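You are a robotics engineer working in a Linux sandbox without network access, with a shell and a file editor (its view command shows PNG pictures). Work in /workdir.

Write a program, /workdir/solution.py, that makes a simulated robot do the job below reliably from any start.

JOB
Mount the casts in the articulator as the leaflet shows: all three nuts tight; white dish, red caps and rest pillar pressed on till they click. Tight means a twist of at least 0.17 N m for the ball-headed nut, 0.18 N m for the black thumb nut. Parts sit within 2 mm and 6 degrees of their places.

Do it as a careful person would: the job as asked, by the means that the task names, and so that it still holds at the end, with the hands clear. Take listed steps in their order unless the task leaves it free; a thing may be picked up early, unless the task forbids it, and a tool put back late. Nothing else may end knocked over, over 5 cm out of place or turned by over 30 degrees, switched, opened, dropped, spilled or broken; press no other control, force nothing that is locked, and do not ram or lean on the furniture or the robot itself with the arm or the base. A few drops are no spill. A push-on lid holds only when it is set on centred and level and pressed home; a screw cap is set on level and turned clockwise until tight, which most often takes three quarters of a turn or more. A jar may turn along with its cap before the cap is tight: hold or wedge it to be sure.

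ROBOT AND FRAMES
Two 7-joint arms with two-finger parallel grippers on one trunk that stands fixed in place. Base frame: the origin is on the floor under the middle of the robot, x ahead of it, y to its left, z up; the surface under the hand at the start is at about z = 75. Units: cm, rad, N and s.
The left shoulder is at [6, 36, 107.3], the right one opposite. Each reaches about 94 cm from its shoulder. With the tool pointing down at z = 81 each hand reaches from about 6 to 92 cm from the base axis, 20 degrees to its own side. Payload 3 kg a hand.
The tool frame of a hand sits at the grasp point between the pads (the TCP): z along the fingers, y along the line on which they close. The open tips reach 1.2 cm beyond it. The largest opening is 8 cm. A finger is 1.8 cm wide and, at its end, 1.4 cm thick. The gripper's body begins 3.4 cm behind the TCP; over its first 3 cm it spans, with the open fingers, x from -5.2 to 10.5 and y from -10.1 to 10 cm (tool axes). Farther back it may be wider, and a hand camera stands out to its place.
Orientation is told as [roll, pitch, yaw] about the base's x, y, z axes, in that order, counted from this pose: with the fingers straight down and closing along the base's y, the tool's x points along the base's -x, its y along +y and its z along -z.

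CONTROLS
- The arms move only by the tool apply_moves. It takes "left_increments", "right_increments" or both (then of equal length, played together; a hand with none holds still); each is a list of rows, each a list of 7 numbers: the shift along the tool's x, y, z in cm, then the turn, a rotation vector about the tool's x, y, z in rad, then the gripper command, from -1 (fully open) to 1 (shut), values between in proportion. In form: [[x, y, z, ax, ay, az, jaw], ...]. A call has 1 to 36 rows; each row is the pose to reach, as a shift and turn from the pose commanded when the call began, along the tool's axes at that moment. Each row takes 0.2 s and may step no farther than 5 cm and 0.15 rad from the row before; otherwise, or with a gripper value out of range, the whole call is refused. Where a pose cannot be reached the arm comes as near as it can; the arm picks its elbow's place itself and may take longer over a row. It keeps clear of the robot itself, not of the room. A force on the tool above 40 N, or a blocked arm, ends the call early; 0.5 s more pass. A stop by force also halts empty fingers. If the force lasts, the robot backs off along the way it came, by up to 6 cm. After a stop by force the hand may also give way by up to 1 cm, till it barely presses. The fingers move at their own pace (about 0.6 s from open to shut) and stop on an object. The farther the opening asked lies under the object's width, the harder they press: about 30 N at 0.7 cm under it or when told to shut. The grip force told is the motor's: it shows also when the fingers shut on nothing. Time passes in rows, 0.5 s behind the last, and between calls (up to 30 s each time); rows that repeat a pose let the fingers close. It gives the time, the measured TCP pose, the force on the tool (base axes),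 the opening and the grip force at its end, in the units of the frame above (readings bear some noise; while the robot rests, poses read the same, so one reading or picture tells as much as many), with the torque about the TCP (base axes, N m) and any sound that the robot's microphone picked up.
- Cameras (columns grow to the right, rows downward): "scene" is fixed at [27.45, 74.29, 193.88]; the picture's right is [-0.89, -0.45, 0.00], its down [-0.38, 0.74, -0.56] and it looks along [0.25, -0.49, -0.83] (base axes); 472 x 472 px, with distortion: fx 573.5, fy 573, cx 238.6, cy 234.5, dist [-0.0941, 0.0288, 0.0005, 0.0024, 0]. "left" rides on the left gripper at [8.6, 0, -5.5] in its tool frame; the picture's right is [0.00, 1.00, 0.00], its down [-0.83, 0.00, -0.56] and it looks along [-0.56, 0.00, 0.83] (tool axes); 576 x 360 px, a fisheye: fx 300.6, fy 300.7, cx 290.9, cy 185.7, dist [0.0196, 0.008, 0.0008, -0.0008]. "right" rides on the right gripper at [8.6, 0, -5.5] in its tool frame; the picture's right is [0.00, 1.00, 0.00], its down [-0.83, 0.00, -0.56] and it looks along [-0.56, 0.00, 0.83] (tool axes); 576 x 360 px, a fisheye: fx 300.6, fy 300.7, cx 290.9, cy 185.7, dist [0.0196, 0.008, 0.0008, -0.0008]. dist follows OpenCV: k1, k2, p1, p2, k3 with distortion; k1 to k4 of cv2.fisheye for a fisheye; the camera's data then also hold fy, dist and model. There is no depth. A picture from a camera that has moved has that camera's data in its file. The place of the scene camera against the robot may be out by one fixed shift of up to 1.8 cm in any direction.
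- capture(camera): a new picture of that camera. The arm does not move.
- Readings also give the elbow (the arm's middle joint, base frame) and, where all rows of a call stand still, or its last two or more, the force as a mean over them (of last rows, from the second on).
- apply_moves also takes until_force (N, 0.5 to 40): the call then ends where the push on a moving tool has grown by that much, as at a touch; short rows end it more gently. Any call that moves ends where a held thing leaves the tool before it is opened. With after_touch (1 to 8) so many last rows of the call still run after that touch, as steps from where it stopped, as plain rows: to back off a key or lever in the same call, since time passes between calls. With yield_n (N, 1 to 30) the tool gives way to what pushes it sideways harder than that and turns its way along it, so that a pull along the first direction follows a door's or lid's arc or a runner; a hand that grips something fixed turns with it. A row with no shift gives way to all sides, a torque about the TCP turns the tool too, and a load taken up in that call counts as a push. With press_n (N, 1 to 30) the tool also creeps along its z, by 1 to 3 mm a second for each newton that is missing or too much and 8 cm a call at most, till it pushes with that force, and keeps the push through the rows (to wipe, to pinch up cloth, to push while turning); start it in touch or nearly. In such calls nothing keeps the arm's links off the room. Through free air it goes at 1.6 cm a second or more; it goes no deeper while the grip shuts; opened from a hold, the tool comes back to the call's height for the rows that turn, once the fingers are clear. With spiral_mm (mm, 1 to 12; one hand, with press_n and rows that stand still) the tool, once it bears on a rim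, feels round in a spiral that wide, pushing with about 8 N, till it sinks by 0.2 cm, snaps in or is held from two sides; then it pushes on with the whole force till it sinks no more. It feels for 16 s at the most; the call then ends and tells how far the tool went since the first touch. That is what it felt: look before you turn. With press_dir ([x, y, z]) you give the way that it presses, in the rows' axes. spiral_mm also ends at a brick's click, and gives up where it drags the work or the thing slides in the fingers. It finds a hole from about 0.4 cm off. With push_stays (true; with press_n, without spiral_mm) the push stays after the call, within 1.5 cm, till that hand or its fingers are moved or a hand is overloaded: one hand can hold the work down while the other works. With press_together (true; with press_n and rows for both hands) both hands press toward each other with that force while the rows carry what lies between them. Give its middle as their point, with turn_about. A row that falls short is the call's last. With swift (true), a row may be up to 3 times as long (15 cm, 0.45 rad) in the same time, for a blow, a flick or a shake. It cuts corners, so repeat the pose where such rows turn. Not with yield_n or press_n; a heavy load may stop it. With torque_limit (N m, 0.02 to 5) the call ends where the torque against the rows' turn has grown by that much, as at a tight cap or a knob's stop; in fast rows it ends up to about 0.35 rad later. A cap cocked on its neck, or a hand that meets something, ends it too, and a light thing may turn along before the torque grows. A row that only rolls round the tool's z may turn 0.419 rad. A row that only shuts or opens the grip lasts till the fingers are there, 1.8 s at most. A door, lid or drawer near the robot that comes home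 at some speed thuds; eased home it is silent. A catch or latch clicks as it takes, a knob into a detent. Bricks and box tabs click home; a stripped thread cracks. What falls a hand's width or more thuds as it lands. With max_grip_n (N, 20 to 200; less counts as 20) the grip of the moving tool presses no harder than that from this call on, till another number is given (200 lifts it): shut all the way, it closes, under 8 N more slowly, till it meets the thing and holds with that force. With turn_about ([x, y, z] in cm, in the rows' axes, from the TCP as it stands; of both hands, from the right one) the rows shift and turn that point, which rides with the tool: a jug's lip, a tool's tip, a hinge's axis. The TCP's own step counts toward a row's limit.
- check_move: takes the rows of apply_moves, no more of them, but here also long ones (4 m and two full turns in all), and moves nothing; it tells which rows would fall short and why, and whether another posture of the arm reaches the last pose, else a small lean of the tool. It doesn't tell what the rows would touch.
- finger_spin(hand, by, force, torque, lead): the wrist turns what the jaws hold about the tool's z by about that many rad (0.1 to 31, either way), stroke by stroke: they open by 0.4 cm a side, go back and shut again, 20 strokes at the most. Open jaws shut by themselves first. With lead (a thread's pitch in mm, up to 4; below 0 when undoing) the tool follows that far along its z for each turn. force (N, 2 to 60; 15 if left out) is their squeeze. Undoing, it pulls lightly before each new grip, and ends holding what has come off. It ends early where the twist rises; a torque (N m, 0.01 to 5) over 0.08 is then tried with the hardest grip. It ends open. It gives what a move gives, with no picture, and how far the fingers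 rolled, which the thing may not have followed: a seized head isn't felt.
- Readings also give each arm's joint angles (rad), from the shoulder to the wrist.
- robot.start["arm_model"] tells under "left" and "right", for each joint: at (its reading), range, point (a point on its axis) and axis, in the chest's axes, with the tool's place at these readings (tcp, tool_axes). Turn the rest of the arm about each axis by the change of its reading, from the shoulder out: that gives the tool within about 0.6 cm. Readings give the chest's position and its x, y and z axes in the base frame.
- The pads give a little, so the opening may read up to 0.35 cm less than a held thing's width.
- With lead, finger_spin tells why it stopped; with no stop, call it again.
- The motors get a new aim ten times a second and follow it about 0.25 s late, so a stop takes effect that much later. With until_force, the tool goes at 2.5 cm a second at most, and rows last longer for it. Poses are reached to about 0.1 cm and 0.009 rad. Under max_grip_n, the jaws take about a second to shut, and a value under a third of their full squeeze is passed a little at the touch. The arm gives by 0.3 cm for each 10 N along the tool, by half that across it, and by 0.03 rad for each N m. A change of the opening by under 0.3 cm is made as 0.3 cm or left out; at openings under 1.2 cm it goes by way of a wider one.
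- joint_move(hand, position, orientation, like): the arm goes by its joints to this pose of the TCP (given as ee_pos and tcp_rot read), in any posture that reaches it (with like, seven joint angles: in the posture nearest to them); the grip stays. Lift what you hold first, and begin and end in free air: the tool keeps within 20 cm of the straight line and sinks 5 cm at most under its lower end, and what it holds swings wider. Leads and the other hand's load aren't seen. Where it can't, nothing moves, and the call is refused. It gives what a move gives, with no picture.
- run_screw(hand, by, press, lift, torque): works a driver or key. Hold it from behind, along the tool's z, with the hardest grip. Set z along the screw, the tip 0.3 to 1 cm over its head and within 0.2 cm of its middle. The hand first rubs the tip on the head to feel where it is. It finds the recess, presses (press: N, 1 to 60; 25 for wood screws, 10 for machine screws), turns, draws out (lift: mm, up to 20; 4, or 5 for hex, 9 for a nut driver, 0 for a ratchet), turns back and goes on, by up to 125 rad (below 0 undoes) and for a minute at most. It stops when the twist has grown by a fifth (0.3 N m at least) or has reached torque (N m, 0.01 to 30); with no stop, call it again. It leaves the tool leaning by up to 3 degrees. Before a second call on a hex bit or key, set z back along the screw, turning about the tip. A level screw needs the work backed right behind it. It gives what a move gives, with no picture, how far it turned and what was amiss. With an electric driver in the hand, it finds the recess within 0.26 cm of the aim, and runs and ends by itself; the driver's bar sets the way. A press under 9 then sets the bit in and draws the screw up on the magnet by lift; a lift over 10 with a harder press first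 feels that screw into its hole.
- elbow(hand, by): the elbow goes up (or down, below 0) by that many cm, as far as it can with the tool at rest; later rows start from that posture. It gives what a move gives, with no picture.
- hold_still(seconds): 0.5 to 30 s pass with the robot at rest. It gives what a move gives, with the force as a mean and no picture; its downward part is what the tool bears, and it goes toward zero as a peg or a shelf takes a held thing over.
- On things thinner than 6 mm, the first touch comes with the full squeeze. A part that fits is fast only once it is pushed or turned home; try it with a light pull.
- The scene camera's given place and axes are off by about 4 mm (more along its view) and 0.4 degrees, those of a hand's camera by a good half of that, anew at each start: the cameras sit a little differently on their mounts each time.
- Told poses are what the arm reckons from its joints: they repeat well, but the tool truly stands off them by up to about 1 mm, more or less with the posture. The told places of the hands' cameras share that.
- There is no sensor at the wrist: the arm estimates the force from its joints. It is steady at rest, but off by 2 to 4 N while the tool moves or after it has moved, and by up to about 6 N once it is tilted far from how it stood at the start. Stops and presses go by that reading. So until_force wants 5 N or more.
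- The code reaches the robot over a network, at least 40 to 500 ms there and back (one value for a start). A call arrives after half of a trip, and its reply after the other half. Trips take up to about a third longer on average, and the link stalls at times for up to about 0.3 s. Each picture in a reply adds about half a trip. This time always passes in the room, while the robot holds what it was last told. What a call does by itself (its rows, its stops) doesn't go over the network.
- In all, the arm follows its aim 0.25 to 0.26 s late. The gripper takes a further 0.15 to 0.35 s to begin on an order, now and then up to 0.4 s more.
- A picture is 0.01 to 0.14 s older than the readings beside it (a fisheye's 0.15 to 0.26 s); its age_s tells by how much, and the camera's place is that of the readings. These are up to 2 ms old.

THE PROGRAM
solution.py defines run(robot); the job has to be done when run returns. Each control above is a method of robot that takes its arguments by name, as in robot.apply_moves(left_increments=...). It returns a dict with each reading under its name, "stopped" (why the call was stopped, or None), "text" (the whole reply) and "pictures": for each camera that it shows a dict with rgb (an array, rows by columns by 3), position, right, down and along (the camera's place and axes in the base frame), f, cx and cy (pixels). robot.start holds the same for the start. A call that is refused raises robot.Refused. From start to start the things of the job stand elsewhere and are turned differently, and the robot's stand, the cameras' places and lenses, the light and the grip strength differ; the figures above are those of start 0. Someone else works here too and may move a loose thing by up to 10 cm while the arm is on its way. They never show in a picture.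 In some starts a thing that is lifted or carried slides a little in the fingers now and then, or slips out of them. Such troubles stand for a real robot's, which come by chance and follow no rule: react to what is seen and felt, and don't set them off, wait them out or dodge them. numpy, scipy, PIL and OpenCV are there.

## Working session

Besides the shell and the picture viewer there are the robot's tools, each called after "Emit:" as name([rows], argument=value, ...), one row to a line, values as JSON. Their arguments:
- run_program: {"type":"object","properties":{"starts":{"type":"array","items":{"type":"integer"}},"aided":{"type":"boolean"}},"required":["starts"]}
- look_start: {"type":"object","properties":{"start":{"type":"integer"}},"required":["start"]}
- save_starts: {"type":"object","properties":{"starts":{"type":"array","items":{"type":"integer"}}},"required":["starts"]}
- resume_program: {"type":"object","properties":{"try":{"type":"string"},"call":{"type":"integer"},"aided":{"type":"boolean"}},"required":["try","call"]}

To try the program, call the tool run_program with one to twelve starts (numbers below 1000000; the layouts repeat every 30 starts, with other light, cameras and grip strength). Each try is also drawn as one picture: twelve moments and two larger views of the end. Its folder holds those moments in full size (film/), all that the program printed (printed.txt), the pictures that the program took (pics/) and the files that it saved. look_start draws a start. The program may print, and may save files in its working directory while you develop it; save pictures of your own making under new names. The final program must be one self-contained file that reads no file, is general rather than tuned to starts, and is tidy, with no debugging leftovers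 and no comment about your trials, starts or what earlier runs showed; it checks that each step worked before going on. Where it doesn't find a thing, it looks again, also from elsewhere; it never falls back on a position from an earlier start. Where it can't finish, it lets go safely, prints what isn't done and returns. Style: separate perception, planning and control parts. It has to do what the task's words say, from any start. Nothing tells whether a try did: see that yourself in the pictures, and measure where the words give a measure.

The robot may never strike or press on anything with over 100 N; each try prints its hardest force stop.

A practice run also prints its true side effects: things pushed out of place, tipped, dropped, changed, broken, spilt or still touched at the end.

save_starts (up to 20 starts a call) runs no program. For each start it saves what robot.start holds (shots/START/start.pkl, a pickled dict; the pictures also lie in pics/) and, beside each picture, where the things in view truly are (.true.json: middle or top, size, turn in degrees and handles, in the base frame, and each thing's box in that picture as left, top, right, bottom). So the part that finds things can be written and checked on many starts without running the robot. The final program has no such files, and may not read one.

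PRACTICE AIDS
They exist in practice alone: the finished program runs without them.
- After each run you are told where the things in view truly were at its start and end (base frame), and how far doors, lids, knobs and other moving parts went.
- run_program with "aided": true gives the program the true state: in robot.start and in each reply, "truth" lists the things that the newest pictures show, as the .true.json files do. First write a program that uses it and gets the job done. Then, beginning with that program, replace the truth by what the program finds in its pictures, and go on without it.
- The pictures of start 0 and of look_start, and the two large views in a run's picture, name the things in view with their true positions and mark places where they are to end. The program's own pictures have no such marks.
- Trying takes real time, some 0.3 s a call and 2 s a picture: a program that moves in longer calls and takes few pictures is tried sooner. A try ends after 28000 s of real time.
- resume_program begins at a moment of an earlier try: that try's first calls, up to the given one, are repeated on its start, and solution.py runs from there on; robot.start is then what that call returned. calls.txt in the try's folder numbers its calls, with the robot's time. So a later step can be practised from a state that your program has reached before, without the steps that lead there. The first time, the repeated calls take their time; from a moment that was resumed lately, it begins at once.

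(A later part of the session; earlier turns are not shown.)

```bash
cd /workdir; cat src/30_camera* src/35_desk*
```

```text
# =============================================================================
# Perception: pictures, and the fit of a shape's edges to them
# =============================================================================

# Mean and spread of each material's tone (log red/green, log blue/green, log brightness), counted from the table's.
TONES = {
    'table': ((0.0, 0.0, -0.05), (0.03, 0.04, 0.3)),
    'mat': ((-0.41, -0.09, -0.5), (0.06, 0.05, 0.3)),
    'dark': ((-0.065, 0.17, -0.9), (0.04, 0.045, 0.4)),
    'metal': ((-0.075, 0.16, -0.15), (0.04, 0.04, 0.35)),
    'white': ((-0.06, 0.135, 0.27), (0.03, 0.04, 0.17)),
    'teal': ((-0.28, 0.16, -0.25), (0.07, 0.05, 0.3)),
    'blue': ((-0.47, 0.63, -0.25), (0.13, 0.13, 0.35)),
    'yellow': ((0.015, -0.17, 0.05), (0.035, 0.05, 0.25)),
    'brass': ((0.12, -0.55, -0.45), (0.07, 0.17, 0.45)),
    'orange': ((0.43, -0.35, -0.12), (0.1, 0.19, 0.3)),
    'red': ((0.85, 0.11, -0.45), (0.25, 0.08, 0.35)),
}


def tone_of(rgb):
    red, green, blue = np.moveaxis(np.log(rgb + 4), -1, 0)
    return np.stack([red - green, blue - green, np.log(rgb.mean(-1) + 4)], -1)


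@dataclass
class Camera:
    """What has been learnt about a hand's camera."""
    mount_error: np.ndarray = field(default_factory=lambda: np.eye(4))
    table_tone: np.ndarray = field(default_factory=lambda: np.array([0.08, -0.19, 5.1]))


class Picture:
    """A picture of a hand's fisheye camera, with the tool's pose and opening at that moment."""

    def __init__(self, data, tool, opening, camera):
        self.rgb = np.asarray(data['rgb'], np.float32)
        self.focal, self.centre = np.array([data['f'], data['fy']]), np.array([data['cx'], data['cy']])
        self.distortion = np.asarray(data['dist'], float)
        axes = Rotation.from_matrix(np.stack([data['right'], data['down'], data['along']], 1)).as_matrix()
        self.told, self.tool, self.opening, self.camera = pose_at(data['position'], axes), tool, opening, camera

    @property
    def pose(self):
        return self.told @ self.camera.mount_error

    @property
    def eye(self):
        return self.pose[:3, 3]

    def _stretch(self, angle):
        k, a = self.distortion, angle * angle
        return 1 + a * (k[0] + a * (k[1] + a * (k[2] + a * k[3])))

    def project(self, points):
        local = apply(inverse(self.pose), points)
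        radius = np.hypot(local[..., 0], local[..., 1]) + 1e-12
        angle = np.arctan2(radius, local[..., 2])
        return local[..., :2] * (angle * self._stretch(angle) / radius)[..., None] * self.focal + self.centre

    def outline(self, body):
        """The polygon, in pixels, that a convex body fills; None where it reaches behind the camera."""
        if apply(inverse(self.pose), body)[:, 2].min() <= 0:
            return None
        if len(body) <= 8:
            body = np.vstack([body + share * (np.roll(body, k, 0) - body) for share in (0, 0.25, 0.5) for k in (1, 4)])
        return cv2.convexHull(np.round(self.project(body)).astype(np.int32))

    def without(self, mask, bodies, pose):
        """The mask with the bodies, at this pose, taken out."""
        mask = mask.copy()
        for polygon in (self.outline(apply(pose, body)) for body in bodies):
            if polygon is not None:
                cv2.polylines(cv2.fillConvexPoly(mask, polygon, 0), [polygon], True, 0, 2)
        return mask

    def masked(self, shape, pose):
        """The same picture with a shape taken out of what it shows."""
        picture = copy.copy(self)
        picture.clear = self.without(self.clear, shape.bodies, pose)
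        return picture

    @cached_property
    def clear(self):
        """1 where the picture shows the room, 0 on the hand itself and on the border."""
        mask = np.zeros(self.rgb.shape[:2], np.float32)
        mask[3:-PALM_ROWS, 3:-3] = 1
        return self.without(mask, finger_bodies(self.opening), self.tool)

    @cached_property
    def materials(self):
        """For each material, how likely each pixel shows it; and where the brightness has an edge."""
        tone = tone_of(self.smooth) - self.camera.table_tone.astype(np.float32)
        odds = {name: (1 + (((tone - np.float32(mean)) / np.float32(spread)) ** 2).sum(2) / 8) ** -5.5 / float(np.prod(spread))
                for name, (mean, spread) in TONES.items()}
        total = sum(odds.values()) + 4
        slope = np.hypot(*np.gradient(cv2.GaussianBlur(tone[..., 2], (0, 0), 1.0)))
        return {'edge': slope > 0.02, **{name: (value / total).astype(np.float16) for name, value in odds.items()}}

    def share(self, colours, window=np.s_[:]):
        return sum(self.materials[name][window].astype(np.float32) for name in colours)

    @cached_property
    def smooth(self):
        return cv2.GaussianBlur(self.rgb, (0, 0), 0.6)

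    @staticmethod
    def sample(image, pixels):
        pixels = np.asarray(pixels, np.float32)
        grid = pixels.reshape(len(pixels), -1, 2)
        values = cv2.remap(image, grid[..., 0], grid[..., 1], cv2.INTER_LINEAR, borderMode=cv2.BORDER_REPLICATE)
        return values.reshape(pixels.shape[:-1] + image.shape[2:])


class EdgeSearch:
    """The visible edge points of a shape in a picture, and the contrast along the normal of each."""

    STEP = 0.5

    def __init__(self, shape, pose, picture, reach, blockers=(), limit=400, everywhere=False):
        self.picture = picture
        self.clear = np.ones_like(picture.clear) if everywhere else picture.clear
        eye = apply(inverse(pose), picture.eye)
        points, tangents = shape.edges_from(eye)
        index = np.arange(len(points))[::len(points) // (2 * limit) + 1]
        index = index[~shape.solids.hide(points[index], eye)]
        self.possible = len(index)
        if len(index):
            index = index[picture.sample(self.clear, picture.project(apply(pose, points[index]))) > 0.99]
        for other, other_pose in blockers:
            back = inverse(other_pose)
            if len(index):
                index = index[~other.solids.hide(apply(back @ pose, points[index]), apply(back, picture.eye))]
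        self.index, self.local = index, points[index]
        self.count = len(index)
        if self.count:
            self._measure(apply(pose, self.local), tangents[index] @ pose[:3, :3].T, reach)

    def _measure(self, points, tangents, reach):
        picture = self.picture
        self.pixels = picture.project(points)
        slopes = (picture.project(points[:, None] + 0.01 * np.eye(3)) - self.pixels[:, None]) / 0.01
        along = unit(np.einsum('nk,nkj->nj', tangents, slopes))
        self.normals = along[:, ::-1] * [1, -1]
        self.gradient = np.einsum('nkj,nj->nk', slopes, self.normals)
        offsets = np.arange(-reach - 1, reach + 1.01, self.STEP)
        line = self.pixels[:, None] + offsets[:, None] * self.normals[:, None]
        colour = sum(picture.sample(picture.smooth, line + s * along[:, None]) for s in (-1.3, 0, 1.3)) / 3
        change, mean = colour[:, 2:] - colour[:, :-2], colour[:, 1:-1]
        size = np.linalg.norm(mean, axis=2) + 1e-6
        shade = (change * mean).sum(2) / size
        tint = np.maximum((change * change).sum(2) - shade ** 2, 0)
        contrast = np.sqrt(shade ** 2 + 4 * tint) * (picture.sample(self.clear, line[:, 1:-1]) > 0.5)
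        before, here, after = contrast[:, :-2], contrast[:, 1:-1], contrast[:, 2:]
        peak = (here > before) & (here >= after) & (before > 0) & (after > 0)
        bend = np.minimum(before - 2 * here + after, -1e-6)
        self.offsets = offsets[2:-2] + self.STEP * np.clip(0.5 * (before - after) / bend, -0.5, 0.5)
        relative = (here / (size[:, 1:-1] + 60)) ** 2
        self.strength = np.where(peak, relative / (relative + 0.045 ** 2), 0)

    def match(self, pose, spread):
        """For the shape at this pose: each point's place, its miss in pixels, and the quality of its match."""
        points = apply(pose, self.local)
        moved = ((self.picture.project(points) - self.pixels) * self.normals).sum(1)
        miss = self.offsets - moved[:, None]
        quality = self.strength / (1 + (miss / spread) ** 2) ** 2
        rows, best = np.arange(self.count), (quality * self.strength).argmax(1)
        return points, miss[rows, best], quality[rows, best]


@dataclass
class Fit:
    pose: np.ndarray
    score: float            # share of the visible edge points that lie on an edge of the picture
    seen: float             # share of the shape's front edges that the pictures can show
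    count: int              # how many edge points they show
    growth: float


def belief(position, rotation, axes=None):
    """The information matrix of a pose known to these standard deviations (cm, rad) along the axes."""
    frame = np.kron(np.eye(2), np.eye(3) if axes is None else axes)
    sigma = np.concatenate([np.broadcast_to(position, 3), np.broadcast_to(rotation, 3)])
    return frame @ np.diag(1.0 / sigma ** 2) @ frame.T


PIXEL_NOISE, SIZE_NOISE = 0.6, 0.025
COARSE = ((12, (8, 8, 6, 5)), (8, (5, 4, 3)), (5, (3, 2, 1.5)))
SURVEY = ((6, (5, 4, 3)), (4, (2.5, 2, 1.5)), (3, (1.2, 1.0)))
FINE = ((6, (3, 2.5, 2)), (4, (1.5, 1.2, 1.0)), (3, (1.0, 1.0)))


def fit_shape(shape, guess, pictures, prior, blockers=(), schedule=FINE, anchor=None, limit=400):
    """Moves the shape from the guess till its edges lie on those of the pictures.

    The prior holds it to the anchor. Its size is left a little free, so that blur doesn't pass for nearness.
    """
    pose, anchor, growth = guess, guess if anchor is None else anchor, 0.0
    prior = block_diag(prior, (shape.radius / SIZE_NOISE) ** 2)

    def grown():
        return pose @ pose_at(-growth * shape.middle, (1 + growth) * np.eye(3))

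    searches = []
    for reach, spreads in schedule:
        searches = [EdgeSearch(shape, pose, p, reach, blockers, limit) for p in pictures]
        for spread in spreads:
            pivot = apply(pose, shape.middle)
            drift = np.r_[pivot - apply(anchor, shape.middle), turn_of(pose[:3, :3] @ anchor[:3, :3].T), growth]
            normal, pull = prior.copy(), -prior @ drift
            for search in searches:
                if search.count:
                    points, miss, quality = search.match(grown(), spread)
                    slope, arm = search.gradient, points - pivot
                    rows = np.column_stack([slope, np.cross(arm, slope), (arm * slope).sum(1)])
                    weighted = rows * (quality / (PIXEL_NOISE * spread) ** 2 / (1 + search.count / 60))[:, None]
                    normal += weighted.T @ rows
                    pull += weighted.T @ miss
            step = np.linalg.solve(normal, pull)
            pose, growth = shifted(turned_about(pose, turn(step[3:6]), pivot), step[:3]), growth + step[6]
    support = sum(s.match(grown(), 1.8)[2].sum() for s in searches if s.count)
    count = sum(s.count for s in searches)
    return Fit(pose, support / (count + 5), count / (1 + sum(s.possible for s in searches)), count, growth)


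def calibrate(camera, sights, schedule, part_pose=None):
    """Finds how a camera truly sits on its hand.

    Each sight is a picture and a shape in it: the hand's own fingers or, with `part_pose`, a thing that stands still.
    Returns the share of the edges that fit.
    """
    for reach, spreads in schedule:
        searches = [EdgeSearch(shape, picture.tool if in_hand else part_pose, picture, reach, everywhere=in_hand)
                    for picture, shape, in_hand in sights]
        for spread in spreads:
            normal, support = np.zeros((12, 12)), []
            normal[:6, :6], normal[6:, 6:] = belief(0.3, 0.01), belief([0.2, 0.2, 0.35], 0.003)
            pull = -normal @ np.concatenate([np.zeros(6), camera.mount_error[:3, 3], turn_of(camera.mount_error)])
            for search, (picture, _, in_hand) in zip(searches, sights):
                if search.count:
                    pose = picture.tool if in_hand else part_pose
                    points, miss, quality = search.match(pose, spread)
                    slope, axes = search.gradient, picture.pose[:3, :3]
                    rows = np.hstack([slope, np.cross(points - pose[:3, 3], slope),
                                      -slope @ axes, -np.cross(points - picture.eye, slope) @ axes])
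                    rows[:, :6] *= not in_hand
                    weighted = rows * (quality / (5 * PIXEL_NOISE * spread) ** 2)[:, None]
                    normal += weighted.T @ rows
                    pull += weighted.T @ miss
                    support.append(quality.mean())
            step = np.linalg.solve(normal, pull)
            camera.mount_error = camera.mount_error @ pose_at(step[6:9], turn(step[9:]))
            if part_pose is not None:
                part_pose = pose_at(part_pose[:3, 3] + step[:3], turn(step[3:6]) @ part_pose[:3, :3])
    return np.mean(support)


def calibrate_on_fingers(picture):
    """A first calibration from the open fingers alone, tried from several guesses."""
    camera, results = picture.camera, []
    across = np.linspace(-0.6, 0.6, 5)
    for shift in itertools.product(across, across, (-0.6, 0.0, 0.6)):
        camera.mount_error = pose_at(shift)
        score = calibrate(camera, [(picture, finger_marks(picture.opening), True)], COARSE[1:] + FINE[1:])
        results.append((score, camera.mount_error))
    camera.mount_error = max(results, key=lambda result: result[0])[1]


# =============================================================================
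# Perception: the desk
# =============================================================================

TABLE_Z, MAT_Z = 75.0, 75.8
LEAFLET_WIDTH = 42.4


class PlanView:
    """Pictures laid onto one level and averaged. Rows run along x, columns along y."""

    CELL = 0.3

    def __init__(self, pictures, z, low=(15.0, -82.0), high=(106.0, 76.0)):
        self.x, self.y = np.arange(low[0], high[0], self.CELL), np.arange(low[1], high[1], self.CELL)
        grid = np.stack(np.meshgrid(self.x, self.y, [z], indexing='ij'), -1)[:, :, 0]
        self.pictures = pictures
        self.pixels = [picture.project(grid).astype(np.float32) for picture in pictures]
        self.weights = [(30 / np.linalg.norm(grid - picture.eye, axis=-1)).astype(np.float32) ** 4 for picture in pictures]

    def share(self, colours, masks=None):
        """How much of each cell has one of the colours, and whether it is seen at all."""
        total = weight = 0
        for k, picture in enumerate(self.pictures):
            counts = self.weights[k] * picture.sample(picture.clear if masks is None else masks[k], self.pixels[k])
            total, weight = total + counts * picture.sample(picture.share(colours), self.pixels[k]), weight + counts
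        return total / (weight + 1e-6), weight > 1e-3

    def place(self, row, column):
        return np.stack([self.x[0] + self.CELL * np.asarray(row), self.y[0] + self.CELL * np.asarray(column)], -1)

    def stencil(self, outlines, margin=0.0):
        """The union of convex outlines, widened by the margin, as a kernel whose middle is the origin."""
        fine = self.CELL / 3
        half = 3 * int(np.abs(np.vstack(outlines)).max() / self.CELL + 6) + 1
        mask = np.zeros((2 * half + 1,) * 2, np.uint8)
        for outline in outlines:
            cv2.fillConvexPoly(mask, cv2.convexHull(np.round(outline[:, ::-1] / fine + half).astype(np.int32)), 1)
        mask = cv2.distanceTransform(1 - mask, cv2.DIST_L2, 3) * fine <= margin
        return cv2.resize(mask.astype(np.float32), (len(mask) // 3,) * 2, interpolation=cv2.INTER_AREA)

    @staticmethod
    def mean_under(image, seen, kernel, least=0.6):
        """The mean of the seen cells under the kernel, for each place of its middle."""
        total, count = (cv2.filter2D(np.float32(layer), -1, kernel, borderType=cv2.BORDER_CONSTANT)
                        for layer in (image * seen, seen))
        return total / np.maximum(count, least * kernel.sum())


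def learn_table_tone(pictures):
    """Sets one camera's white balance by the bare table that surrounds the green mats."""
    tones = []
    for picture in pictures:
        tone = tone_of(picture.smooth)
        green = (tone[..., 0] < -0.2) & (tone[..., 1] < -0.12) & (picture.clear > 0)
        away = ndimage.distance_transform_edt(~ndimage.binary_opening(green, iterations=6))
        if green.sum() > 3000:
            tones.append(tone[(away > 6) & (away < 20) & (picture.clear > 0) & ~green])
    if tones:
        pictures[0].camera.table_tone = np.median(np.vstack(tones), 0)


def last_step_down(profile, span=6):
    """The index at which a profile that begins high falls for good."""
    padded = np.concatenate([profile, np.zeros(4 * span)])
    ahead = np.convolve(padded, np.ones(4 * span) / (4 * span), 'valid')
    falls = np.flatnonzero((profile < 0.5) & (ahead[:len(profile)] < 0.3))
    return falls[0] if len(falls) else len(profile) - 1


@dataclass
class Desk:
    """The table's edges, its mats and the leaflet."""
    front: float
    right: float
    left: float
    mats: list              # the corners of each
    leaflet: np.ndarray     # pose of the middle of its lower edge; x points behind it
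    rough: np.ndarray       # places where the top is not plain

    @cached_property
    def leaflet_body(self):
        half = LEAFLET_WIDTH / 2 + 1.5
        return apply(self.leaflet, [[x, y, z] for x, z in ((-0.7, 0), (14.5, 27), (21, 27), (21, 0)) for y in (-half, half)])

    @cached_property
    def furniture(self):
        def slab(low, high):
            return np.array(list(itertools.product(*zip(low, high))))
        mats = [np.vstack([at_height(corners + 0.3 * unit(corners - corners.mean(0)), z) for z in (TABLE_Z - 1, MAT_Z)])
                for corners in self.mats]
        return Solids(mats + [self.leaflet_body, slab((self.front, self.right, 0), (200, self.left + 60, TABLE_Z)),
                              slab((-100, self.right - 50, 0), (200, self.right + 0.5, 250))])

    def inside_mats(self, places):
        """How far each place lies inside a mat; below 0 on the bare table."""
        depth = np.full(np.shape(places)[:-1], -np.inf)
        for corners in self.mats:
            planes = ConvexHull(corners).equations
            depth = np.maximum(depth, -(np.asarray(places)[..., :2] @ planes[:, :2].T + planes[:, 2]).max(-1))
        return depth

    def level(self, places):
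        return np.where(self.inside_mats(places) > 0, MAT_Z, TABLE_Z)

    def room(self, places):
        """How far each place lies from the table's edges and from the leaflet."""
        x, y = np.moveaxis(np.asarray(places)[..., :2], -1, 0)
        back, across, _ = np.moveaxis(apply(inverse(self.leaflet), np.stack([x, y, 0 * x], -1)), -1, 0)
        leaflet = np.maximum(-back, np.abs(across) - LEAFLET_WIDTH / 2 - 0.5 * np.maximum(back, 0))
        return np.minimum.reduce([x - self.front, y - self.right, self.left - y, leaflet])


def find_mats(view):
    green = view.share(('mat',))[0] > 0.5
    green = ndimage.binary_opening(ndimage.binary_fill_holes(ndimage.binary_closing(green, iterations=2)), np.ones((9, 9)))
    labels, count = ndimage.label(green)
    cells = [np.argwhere(labels == k + 1) for k in range(count)]
    boxes = [cv2.boxPoints(cv2.minAreaRect(np.float32(c))) for c in cells if len(c) * view.CELL ** 2 > 80]
    return [view.place(*box.T) + 0.2 * unit(box - box.mean(0)) for box in boxes]


def find_front_edge(view, mats):
    top = view.share(('table', 'mat', 'yellow'))[0]
    corners = np.vstack(mats)
    first = np.searchsorted(view.x, corners[:, 0].min() + 4)
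    profile = top[first::-1, (view.y > corners[:, 1].min()) & (view.y < corners[:, 1].max())].mean(1)
    return view.x[first - last_step_down(profile)] + view.CELL / 2


def find_desk(pictures):
    """The desk as the pictures show it, or None."""
    view, mats = PlanView(pictures, TABLE_Z), find_mats(PlanView(pictures, MAT_Z))
    if not mats:
        return None
    front = find_front_edge(view, mats)
    top, seen = view.share(('table', 'mat', 'yellow'))
    rows = (view.x > front + 2) & (view.x < front + 30)
    profile = top[rows].sum(0) / np.maximum(seen[rows].sum(0), 10)
    middle = np.searchsorted(view.y, np.vstack(mats)[:, 1].mean())
    right, left = view.y[middle - last_step_down(profile[middle::-1])], view.y[middle + last_step_down(profile[middle:])]

    best, half = (-np.inf,), LEAFLET_WIDTH / 2
    for yaw in np.arange(-16, 17, 1.0) * DEG:
        def stencil(*boxes):
            return view.stencil([box @ about_z(yaw)[:2, :2].T for box in boxes])
        border = stencil(rectangle(0.6, half, -0.8), rectangle(1, 1, 0.5, half + 2), rectangle(1, 1, 0.5, -half - 2))
        score = view.mean_under(1 - top, seen, stencil(rectangle(0.8, half, 0.8))) + view.mean_under(top, seen, border)
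        score[(view.x < front + 20) | (view.x > front + 65)] = 0
        row, column = np.unravel_index(score.argmax(), score.shape)
        best = max(best, (score.max(), yaw, row, column))
    rough = view.place(*np.nonzero(PlanView(pictures, MAT_Z + 0.4).share(('edge',))[0] > 0.3))
    return Desk(front, right, left, mats, pose_at([*view.place(*best[2:]), TABLE_Z], about_z(best[1])), rough)
```

```bash
cd /workdir; cat src/40_finder* src/50_kin*
```

```text
# =============================================================================
# Perception: the parts
# =============================================================================

TRUSTED = 0.2       # the rating from which a part counts as seen
FITTING = 0.3       # the score from which a fit counts as right


def steadied(kind, pose):
    """The same pose of a round part, turned about its own axis so that its x is level."""
    if kind.reversible and pose[2, 2] < -0.1:
        pose = turned_about(pose, turn(np.pi * pose[:3, 0]), apply(pose, kind.shape.middle))
    if kind.symmetry or np.hypot(pose[2, 0], pose[2, 1]) < 1e-3:
        return pose
    return pose @ pose_at([0, 0, 0], about_z(np.arctan2(-pose[2, 0], pose[2, 1])))


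def squared(pose, z):
    """The pose made upright, at this height."""
    return pose_at([*pose[:2, 3], z], about_z(yaw_of(pose)))


@dataclass(eq=False)
class Part:
    kind: Kind
    pose: np.ndarray
    rating: float = 0.0     # how well the pictures bear it out, from 0 to 1

    @property
    def middle(self):
        return apply(self.pose, self.kind.shape.middle)

    @property
    def blocker(self):
        return self.kind.shape, self.pose

    @property
    def in_holder(self):
        return self.kind.slender and tilt_of(self.pose) < 0.5

    def update(self, found):
        """Takes over a new finding if that can be trusted, and tells whether it did."""
        if found is None or found.rating < TRUSTED:
            return False
        self.pose, self.rating = steadied(self.kind, found.pose), found.rating
        return True


def colour_agreement(kind, pose, pictures, masks):
    """How well the part's colours fill its outline in the pictures, and end with it."""
    shape = kind.shape
    paints = sorted(set(shape.paints))
    colours = {name for paint in paints for name in paint}
    filled, areas, spill = np.zeros(len(paints)), np.zeros(len(paints)), np.zeros(2)
    for picture, mask in zip(pictures, masks):
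        eye = apply(inverse(pose), picture.eye)
        order = np.argsort([-abs(body[:, 2].mean() - eye[2]) for body in shape.bodies])
        polygons = [picture.outline(apply(pose, shape.bodies[k])) for k in order]
        if any(polygon is None for polygon in polygons):
            continue
        scale = picture.focal[0] / np.linalg.norm(eye - shape.middle)
        corners = np.vstack(polygons)[:, 0]
        low = np.maximum(corners.min(0) - int(scale), 0)
        window = np.s_[low[1]:max(0, corners[:, 1].max() + int(scale)), low[0]:max(0, corners[:, 0].max() + int(scale))]
        seen = mask[window]
        if min(seen.shape) < 2:
            continue
        labels = np.zeros(seen.shape, np.uint8)
        for k, polygon in zip(order, polygons):
            cv2.fillConvexPoly(labels, polygon - low, 1 + paints.index(shape.paints[k]))
        for k, paint in enumerate(paints):
            if paint:
                inside = seen * cv2.erode(np.uint8(labels == k + 1), None)
                filled[k] += (inside * picture.share(paint, window)).sum()
                areas[k] += inside.sum()
        away = cv2.distanceTransform(np.uint8(labels == 0), cv2.DIST_L2, 3)
        around = seen * (away > 1.5 + 0.05 * scale) * (away < 2.5 + 0.4 * scale)
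        spill += (around * picture.share(colours, window)).sum(), around.sum()
    return np.average(filled / (areas + 8), weights=np.sqrt(areas) + 1e-6) * (1 - spill[0] / (spill[1] + 10)) ** 2


def best_views(pictures, shape, pose, count):
    """The numbers of the pictures that show most of the shape, and largest."""
    points = apply(pose, shape.filling[:40])
    worth = [p.sample(p.clear, p.project(points)).mean() ** 2 / np.linalg.norm(points[0] - p.eye) for p in pictures]
    return [k for k in np.argsort(worth)[::-1][:count] if worth[k] > 0.4 * max(worth)]


def yaws_of(kind, rest):
    """The turns about the vertical that have to be told apart for a part that lies like this."""
    symmetry = kind.symmetry if abs(rest[2, 2]) > 0.99 else 1
    count = int(np.clip(8 * kind.shape.radius, 16, 36)) // symmetry if symmetry else 1
    return np.arange(count) * 2 * np.pi / (count * max(symmetry, 1))


class Finder:
    """Looks for loose parts in a set of pictures, leaving out what is known to be something else."""

    def __init__(self, pictures, desk, known=(), around=None):
        self.pictures, self.desk = pictures, desk
        whole = (desk.front - 4, desk.right - 4), (desk.front + 66, desk.left + 4)
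        self.bounds = whole if around is None else (around[:2] - 18, around[:2] + 18)
        self.known, self.views = [], {}
        self.masks = [picture.clear for picture in pictures]
        for part in known:
            self.take(part)

    def take(self, part):
        self.known.append(part)
        self.masks = [p.without(mask, part.kind.shape.bodies, part.pose) for p, mask in zip(self.pictures, self.masks)]

    def placed(self, rest, place, yaw):
        return pose_at([*place[:2], self.desk.level(place)], about_z(yaw)) @ rest

    def guesses(self, kind, rest, count):
        """The places and turns at which the part's outline, seen from above, best fits its colours."""
        shape = kind.shape
        bodies = [apply(rest, body) for body, paint in zip(shape.bodies, shape.paints)
                  if rest[2, 2] < 0.9 or (paint and set(paint) <= set(kind.colours))]
        low, top = np.vstack(bodies)[:, 2].min(), np.vstack(bodies)[:, 2].max()
        z = round(2 * (TABLE_Z + 0.5 + top - min(0.4 * (top - low), 0.9))) / 2
        if z not in self.views:
            self.views[z] = PlanView(self.pictures, z, *self.bounds)
        view, yaws, scores = self.views[z], yaws_of(kind, rest), []
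        share, seen = view.share(kind.colours, self.masks)
        for yaw in yaws:
            outlines = [(body @ about_z(yaw).T)[:, :2] for body in bodies]
            ring = view.stencil(outlines, 1.3) - view.stencil(outlines, 0.5)
            scores.append(view.mean_under(share, seen, view.stencil(outlines)) - view.mean_under(share, seen, ring, 0.2))
        places = view.place(*np.indices(share.shape))
        score, yaw = np.max(scores, 0) * (self.desk.room(places) > 0.8), yaws[np.argmax(scores, 0)]
        found = []
        for _ in range(count):
            cell = np.unravel_index(score.argmax(), score.shape)
            if score[cell] < 0.12:
                break
            found.append(self.placed(rest, places[cell], yaw[cell]))
            score[np.linalg.norm(places - places[cell], axis=-1) < 0.6 * min(shape.radius, 5)] = 0
        return found

    def _views_of(self, kind, pose):
        chosen = best_views(self.pictures, kind.shape, pose, 3)
        return [self.pictures[k] for k in chosen], [self.masks[k] for k in chosen]

    def judge(self, kind, guess, lean=0.15):
        """The part that results when the guess is fitted to the pictures."""
        pictures, masks = self._views_of(kind, guess)
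        part = Part(kind, guess)
        if not pictures:
            return part
        near = [other.blocker for other in self.known if np.linalg.norm(other.middle - part.middle) < 16]
        schedule = COARSE + FINE[1:] if np.linalg.norm(part.middle - pictures[0].eye) < 25 else SURVEY
        lean = min(lean, 0.015) if part.in_holder else lean
        fit = fit_shape(kind.shape, guess, pictures, belief([1.0, 1.0, 0.3], [lean, lean, 0.3]), near, schedule, limit=200)
        middle = apply(fit.pose, kind.shape.middle)[None]
        if any(shape.solids.distance(apply(inverse(pose), middle))[0] < 0.2 for shape, pose in near):
            return part
        return Part(kind, fit.pose, fit.score * colour_agreement(kind, fit.pose, pictures, masks) * min(1.0, 2 * fit.seen))

    def likeliest(self, kind, poses, count):
        return sorted(poses, key=lambda pose: -colour_agreement(kind, pose, *self._views_of(kind, pose)))[:count]

    def variants(self, part, rests):
        """Other poses that the part might have at about its place."""
        kind, poses = part.kind, []
        for rest in rests:
            poses += self.likeliest(kind, [self.placed(rest, part.middle, yaw) for yaw in yaws_of(kind, rest)], 2)
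        if kind.symmetry == 1:
            poses += self.likeliest(kind, [part.pose @ pose_at([0, 0, 0], about_z(yaw)) for yaw in yaws_of(kind, rests[0])], 3)
        if abs(self.desk.inside_mats(part.middle)) < kind.shape.radius and not kind.slender:
            lean = min(0.45, 0.7 / kind.shape.radius)
            poses += [turned_about(poses[0], turn([*axis, 0]), part.middle) for axis in circle(lean, sides=4)]
        return poses

    def levelled(self, part):
        """The part lying quite flat, if it does so within what the pictures can tell."""
        for rest in part.kind.rests:
            side = part.pose[:3, :3] @ about_z(0 if part.kind.symmetry else np.arctan2(*part.pose[2, 1::-1])
                                                - np.arctan2(*rest[2, 1::-1]))
            up = side @ rest[2, :3]
            if np.arccos(min(up[2], 1)) < 0.1 / part.kind.shape.radius:
                return self.judge(part.kind, turned_about(part.pose, turn_between(up, UP), part.middle), 0.003)
        return part

    def find(self, kind, expected=None, thorough=False):
        """The best candidate for a part of this kind, or None."""
        rests = kind.rests if thorough or kind.shape.radius < 2.5 else kind.rests[:1]
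        poses = [pose for rest in rests for pose in self.likeliest(kind, self.guesses(kind, rest, 12), 3)]
        poses += [] if expected is None else [expected]
        if not poses:
            return None
        parts = sorted((self.judge(kind, pose) for pose in poses), key=lambda part: -part.rating)
        rivals = [part for part in parts if np.linalg.norm(part.middle - parts[0].middle) > 2
                  and part.rating > 0.5 * parts[0].rating]
        parts += [self.judge(kind, pose) for part in parts[:1] + rivals[:1] for pose in self.variants(part, rests)]
        return self.levelled(max(parts, key=lambda part: part.rating))


@dataclass
class Scene:
    """What is known of the desk and of all the parts."""
    desk: Desk
    frame: Part
    loose: list = field(default_factory=list)
    mounted: list = field(default_factory=list)     # parts, with their poses in the lower frame's axes
    holders: list = field(default_factory=list)     # poses of the holders of slender parts
    site: np.ndarray = None                         # where the lower frame is to stand

    def articulator(self):
        return [self.frame] + [Part(part.kind, self.frame.pose @ part.pose, 1.0) for part in self.mounted]

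    def others(self, part=None):
        return [other for other in self.articulator() + self.loose if other is not part]

    def assembly(self):
        """The lower frame with all that is mounted on it, as one shape."""
        shape = Shape().add(LOWER.shape, np.eye(4))
        for part in self.mounted:
            shape.add(part.kind.shape, part.pose)
        return shape

    def seat_of(self, step):
        """The mounted part that guides this step's part; None for the lower frame."""
        seats = [part for part in self.mounted if part.kind is step.seat]
        return min(seats, key=lambda part: abs(part.pose[0, 3] - step.place[0]), default=None)

    def place_of(self, step):
        """Where this step's part belongs, in the lower frame's axes, as its seat truly stands."""
        seat = self.seat_of(step)
        if seat is None:
            return pose_at(step.place)
        meant = min((other.place for other in LEAFLET if other.kind is seat.kind), key=lambda p: abs(p[0] - step.place[0]))
        return pose_at([*apply(seat.pose, np.subtract(step.place, meant))[:2], step.place[2]])


def find_scene(pictures):
    """The desk and all the parts as the pictures show them, or None. A part that doesn't show has the rating 0."""
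    desk = find_desk(pictures)
    if desk is None:
        return None
    finder, parts = Finder(pictures, desk), []
    for kind in sorted([LOWER] + [step.kind for step in LEAFLET], key=lambda kind: -ConvexHull(kind.shape.corners).volume):
        parts.append(Part(kind, np.eye(4)))
        if parts[-1].update(finder.find(kind)):
            finder.take(parts[-1])
    return Scene(desk, parts[0], parts[1:], holders=[part.pose for part in parts if part.in_holder])


def fit_articulator(scene, pictures, guess):
    """The pose of the lower frame with all that is on it."""
    return fit_shape(scene.assembly(), guess, pictures, belief([0.5, 0.5, 0.08], [0.002, 0.002, 0.05]),
                     schedule=COARSE + FINE[1:], anchor=squared(guess, TABLE_Z), limit=800)


def find_articulator(scene, pictures):
    """The same, when it may stand anywhere near."""
    guesses = Finder(pictures, scene.desk, around=scene.frame.middle).guesses(LOWER, LOWER.rests[0], 3)
    guesses += [pose_at(guess[:3, 3], scene.frame.pose[:3, :3]) for guess in guesses] + [scene.frame.pose]
    poses = [squared(shifted(guess, [x, y, 0]), TABLE_Z) for guess in guesses for x, y in [(0, 0), *circle(0.9, sides=4)]]
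    return max((fit_articulator(scene, pictures, pose) for pose in poses), key=lambda fit: fit.score * min(1.0, 3 * fit.seen))


def fit_seat(scene, seat, pictures):
    """Where a mounted part stands within its play."""
    others = [(part.kind.shape, scene.frame.pose @ part.pose) for part in scene.mounted if part is not seat]
    return fit_shape(seat.kind.shape, scene.frame.pose @ seat.pose, pictures, belief([0.06, 0.06, 0.01], [0.002, 0.002, 0.02]),
                     [scene.frame.blocker, *others])


def fit_mounted(scene, kind, place, pictures):
    """The fit of a part that has just been put at this place; both are in the lower frame's axes."""
    fit = fit_shape(kind.shape, scene.frame.pose @ place, pictures, belief([0.3, 0.3, 0.2], [0.05, 0.05, 0.1]),
                    [part.blocker for part in scene.articulator()], COARSE + FINE[1:])
    fit.pose = inverse(scene.frame.pose) @ fit.pose
    return fit


def sits_right(kind, fit, place):
    off = np.linalg.norm(apply(fit.pose, kind.shape.middle) - apply(place, kind.shape.middle))
    return fit.score > FITTING and off < 0.4 and tilt_of(fit.pose) < 6 * DEG


def fit_held(kind, hold, picture):
    """The pose of a part in the fingers. It is taken to be `hold`, in the tool's axes, unless it has clearly slid."""
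    tool = picture.tool
    snug = fit_shape(kind.shape, tool @ hold, [picture], belief([0.1, 0.04, 0.06], [0.015, 0.04, 0.03], tool[:3, :3]),
                     schedule=COARSE[1:] + FINE)
    slides = [pose_at([x, 0, z], about_y(pitch)) for (x, z), pitch in
              itertools.product(((0, 0), (0, 0.5), (0, -0.4), (0.5, 0), (-0.5, 0)), (0, -0.22, 0.22))]
    loose = belief([0.3, 0.04, 0.4], [0.015, 0.2, 0.03], tool[:3, :3])
    slid = max((fit_shape(kind.shape, tool @ slide @ hold, [picture], loose, schedule=COARSE + FINE[1:], anchor=tool @ hold,
                          limit=200) for slide in slides), key=lambda fit: fit.score)
    return slid if slid.score > snug.score + 0.1 else snug


# =============================================================================
# Planning: what an arm reaches, and where its hand has room
# =============================================================================

class Kinematics:
    """An arm's joints, and the elbow-up posture in which it reaches a pose."""

    FLANGE, WRIST_OFFSET = 21.0, 8.8    # from the TCP back to the wrist's level, and from there aside to the wrist
    STRETCH = (22.5, 70.3)              # usable distances from shoulder to wrist

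    def __init__(self, start, name):
        model = start['arm_model'][name]
        chest = pose_at(start['chest position'], np.array(start['chest axes']).T)
        self.side = 1 if name == 'left' else -1
        self.home = np.array(model['at'])
        self.limits = np.array(model['range'])
        self.pivots = apply(chest, model['point'])
        self.axes = unit(np.array(model['axis']) @ chest[:3, :3].T)
        self.tool = chest @ pose_at(model['tcp'], Rotation.from_matrix(np.array(model['tool_axes']).T).as_matrix())
        self.shoulder = self.pivots[0]

    def forward(self, joints):
        """The tool's pose, and a point and the direction of each joint's axis."""
        spins = turn(self.axes * (joints - self.home)[:, None])
        axes, shift = np.eye(3), np.zeros(3)
        pivots, directions = np.empty((7, 3)), np.empty((7, 3))
        for k in range(7):
            pivots[k], directions[k] = axes @ self.pivots[k] + shift, axes @ self.axes[k]
            axes = axes @ spins[k]
            shift = pivots[k] - axes @ self.pivots[k]
        return pose_at(shift, axes) @ self.tool, pivots, directions

    def estimate(self, tools):
        """For many poses at once: about how far the arm stretches, and the angle of its last joint."""
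        along = tools[..., :3, 2]
        behind = tools[..., :3, 3] - self.FLANGE * along - self.shoulder
        forearm = unit(behind * [1, 1, 0]) - 0.4 * UP
        aside = unit(forearm - (forearm * along).sum(-1, keepdims=True) * along)
        twist = self.side * np.arctan2(-(aside * tools[..., :3, 1]).sum(-1), -(aside * tools[..., :3, 0]).sum(-1))
        middle = self.limits[6].mean()
        return np.linalg.norm(behind - self.WRIST_OFFSET * aside, axis=-1), middle + wrap(twist - middle)

    def strain(self, tools):
        """How awkward each pose is for the arm; infinite where it is out of reach."""
        stretch, twist = self.estimate(tools)
        spare = np.minimum(twist - self.limits[6, 0], self.limits[6, 1] - twist)
        strain = (np.maximum(stretch - 65, 0) / 3) ** 2 + (np.maximum(28 - stretch, 0) / 4) ** 2 + np.maximum(0.8 - spare, 0)
        reached = ((stretch > self.STRETCH[0]) & (stretch < self.STRETCH[1]) & (spare > 0.15)
                   & (self.side * tools[..., 1, 3] > -24))
        return np.where(reached, strain, np.inf)

    def eased(self, pose):
        """The pose, moved toward the shoulder or away from it where the arm would be overstretched or cramped."""
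        stretch = self.estimate(pose)[0]
        outward = unit((apply(pose, [0, 0, -self.FLANGE]) - self.shoulder) * [1, 1, 0])
        return shifted(pose, (np.clip(stretch, *self.STRETCH) - stretch) * outward)

    def posture(self, pose):
        """Joint angles for the pose, well inside their ranges and with the elbow up, or None."""
        behind = apply(pose, [0, 0, -self.FLANGE]) - self.shoulder
        joints = np.array([-self.side * np.arctan2(behind[1], behind[0]), 0.4, 0.0, 2.0, 0.0, 0.7, self.estimate(pose)[1]])
        stiffness = np.diag([1e-4, 1e-4, 2e-2, 1e-4, 2e-3, 1e-4, 1e-4])
        for _ in range(40):
            tool, pivots, directions = self.forward(joints)
            error = np.concatenate([(pose[:3, 3] - tool[:3, 3]) / 40, turn_of(pose[:3, :3] @ tool[:3, :3].T)])
            if np.linalg.norm(error) < 3e-3:
                return joints
            jacobian = np.hstack([np.cross(directions, tool[:3, 3] - pivots) / 40, directions]).T
            step = np.linalg.solve(jacobian.T @ jacobian + stiffness, jacobian.T @ error)
            joints += step * min(1.0, 0.6 / np.abs(step).max())
            joints = np.clip(joints, np.maximum(self.limits[:, 0] + 0.1, [-9, -9, -0.5, 0.7, -1.6, -9, -9]),
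                             np.minimum(self.limits[:, 1] - [0.1, 0.1, 0.1, 0.03, 0.1, 0.1, 0.1], [9, 9, 0.5, 9, 1.6, 9, 9]))
        return None


@lru_cache(64)
def hand_model(opening):
    """The fingers and the rest of the hand as solids, and points on both with the room that each needs."""
    def box(x, y, z):
        return np.array(list(itertools.product(x, y, z)))
    fingers = finger_bodies(opening)
    rest = [box((-2.3, 2.3), (-10.1, 10.1), (-3.5, -10)), box((-5.2, -2), (-1.8, 1.8), (-4.3, -8.2)),
            np.vstack([box((7.8, 10.6), (-2, 2), (-4.9, -8.5)), box((2, 3), (-2, 2), (-8, -11))]),
            np.vstack([at_height(circle(radius, sides=8), z) for radius, z in ((4.8, -10), (7.0, -15), (7.0, -28))])]
    points = np.vstack([body + share * (np.roll(body, 1, 0) - body) for body in fingers + rest for share in (0, 0.5)])
    return Solids(fingers), Solids(rest), points, np.where(points[:, 2] > -3.4, 0.08, 0.45)


class Obstacles:
    """The desk, and points on everything that stands on it, each with the room to be left round it."""

    def __init__(self, desk, clouds):
        self.desk = desk
        self.points = np.vstack([np.zeros((0, 3))] + [points for points, _ in clouds])
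        self.slack = np.concatenate([[]] + [np.full(len(points), slack) for points, slack in clouds])

    def admit(self, tool, opening, margin=0.0, load=None):
        """Whether the hand, and the shape that it holds at a pose in the tool's axes, touch nothing."""
        fingers, rest, points, room = hand_model(round(float(opening), 1))
        if (self.desk.furniture.distance(apply(tool, points)) - room).min() < margin:
            return False
        local = apply(inverse(tool), self.points)
        near = (np.abs(local[:, :2]).max(1) < 12.5 + margin) & (local[:, 2] < 2 + margin)
        low = near & (np.abs(local[:, 0]) < 2 + margin)
        high = near & (local[:, 2] < margin - 2)
        if low.any() and (fingers.distance(local[low]) - self.slack[low]).min() < margin:
            return False
        if high.any() and (rest.distance(local[high]) - self.slack[high]).min() < margin + 0.3:
            return False
        return load is None or self.admit_part(load[0], tool @ load[1], margin)

    def admit_part(self, shape, pose, margin):
        if self.desk.furniture.distance(apply(pose, shape.corners)).min() < margin:
            return False
        local = apply(inverse(pose), self.points)
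        near = np.linalg.norm(local - shape.middle, axis=1) < shape.radius + margin + 1
        return not near.any() or (shape.solids.distance(local[near]) - self.slack[near]).min() > margin

    def admit_descent(self, tool, opening):
        """Whether the hand can come down to the pose, and leave it upward."""
        return all(self.admit(raised(tool, lift), opening) for lift in (0, 1.3, 2.6, 4, 6))

    def admit_arm(self, kinematics, tool):
        """Whether the arm reaches the pose with its elbow and wrist clear of the wall."""
        joints = kinematics.posture(tool)
        return joints is not None and kinematics.forward(joints)[1][3:6, 1].min() > self.desk.right + 9


def raised(tool, lift):
    """The tool moved upward within the plane of its pads."""
    return shifted(tool, lift * unit(UP - tool[2, 1] * tool[:3, 1]))


def route(kinematics, start, twist, goal, obstacles, opening, load=None):
    """Poses that lead from the start, with the last joint at `twist`, over the obstacles to the goal, as low as is safe."""
    spin = yaw_of(goal[:3, :3] @ start[:3, :3].T)
    wanted = kinematics.side * (kinematics.estimate(goal)[1] - twist)
    spin += 2 * np.pi * np.round((wanted - spin) / (2 * np.pi))
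    unspun = pose_at(goal[:3, 3], about_z(-spin) @ goal[:3, :3])
    distance, lean = gap_between(start, unspun)
    count = int(max(distance / 2.5, (abs(spin) + lean) / 0.13)) + 1
    poses, heights = [], []
    for share in np.linspace(0, 1, count + 1):
        pose = blend(start, unspun, share)
        pose[:3, :3] = about_z(share * spin) @ pose[:3, :3]
        if 0 < share < 1:
            pose = kinematics.eased(pose)
        lift = next((h for h in np.arange(0, 36, 1.0) if obstacles.admit(shifted(pose, UP * h), opening, 0.7, load)), 0)
        poses.append(pose)
        heights.append(pose[2, 3] + lift if lift else 0.0)
    heights = ndimage.maximum_filter1d(heights, 3)
    heights = np.minimum(np.maximum.accumulate(heights), np.maximum.accumulate(heights[::-1])[::-1])
    return [shifted(pose, UP * max(0, z - pose[2, 3])) for pose, z in zip(poses, heights)] + [goal]
```

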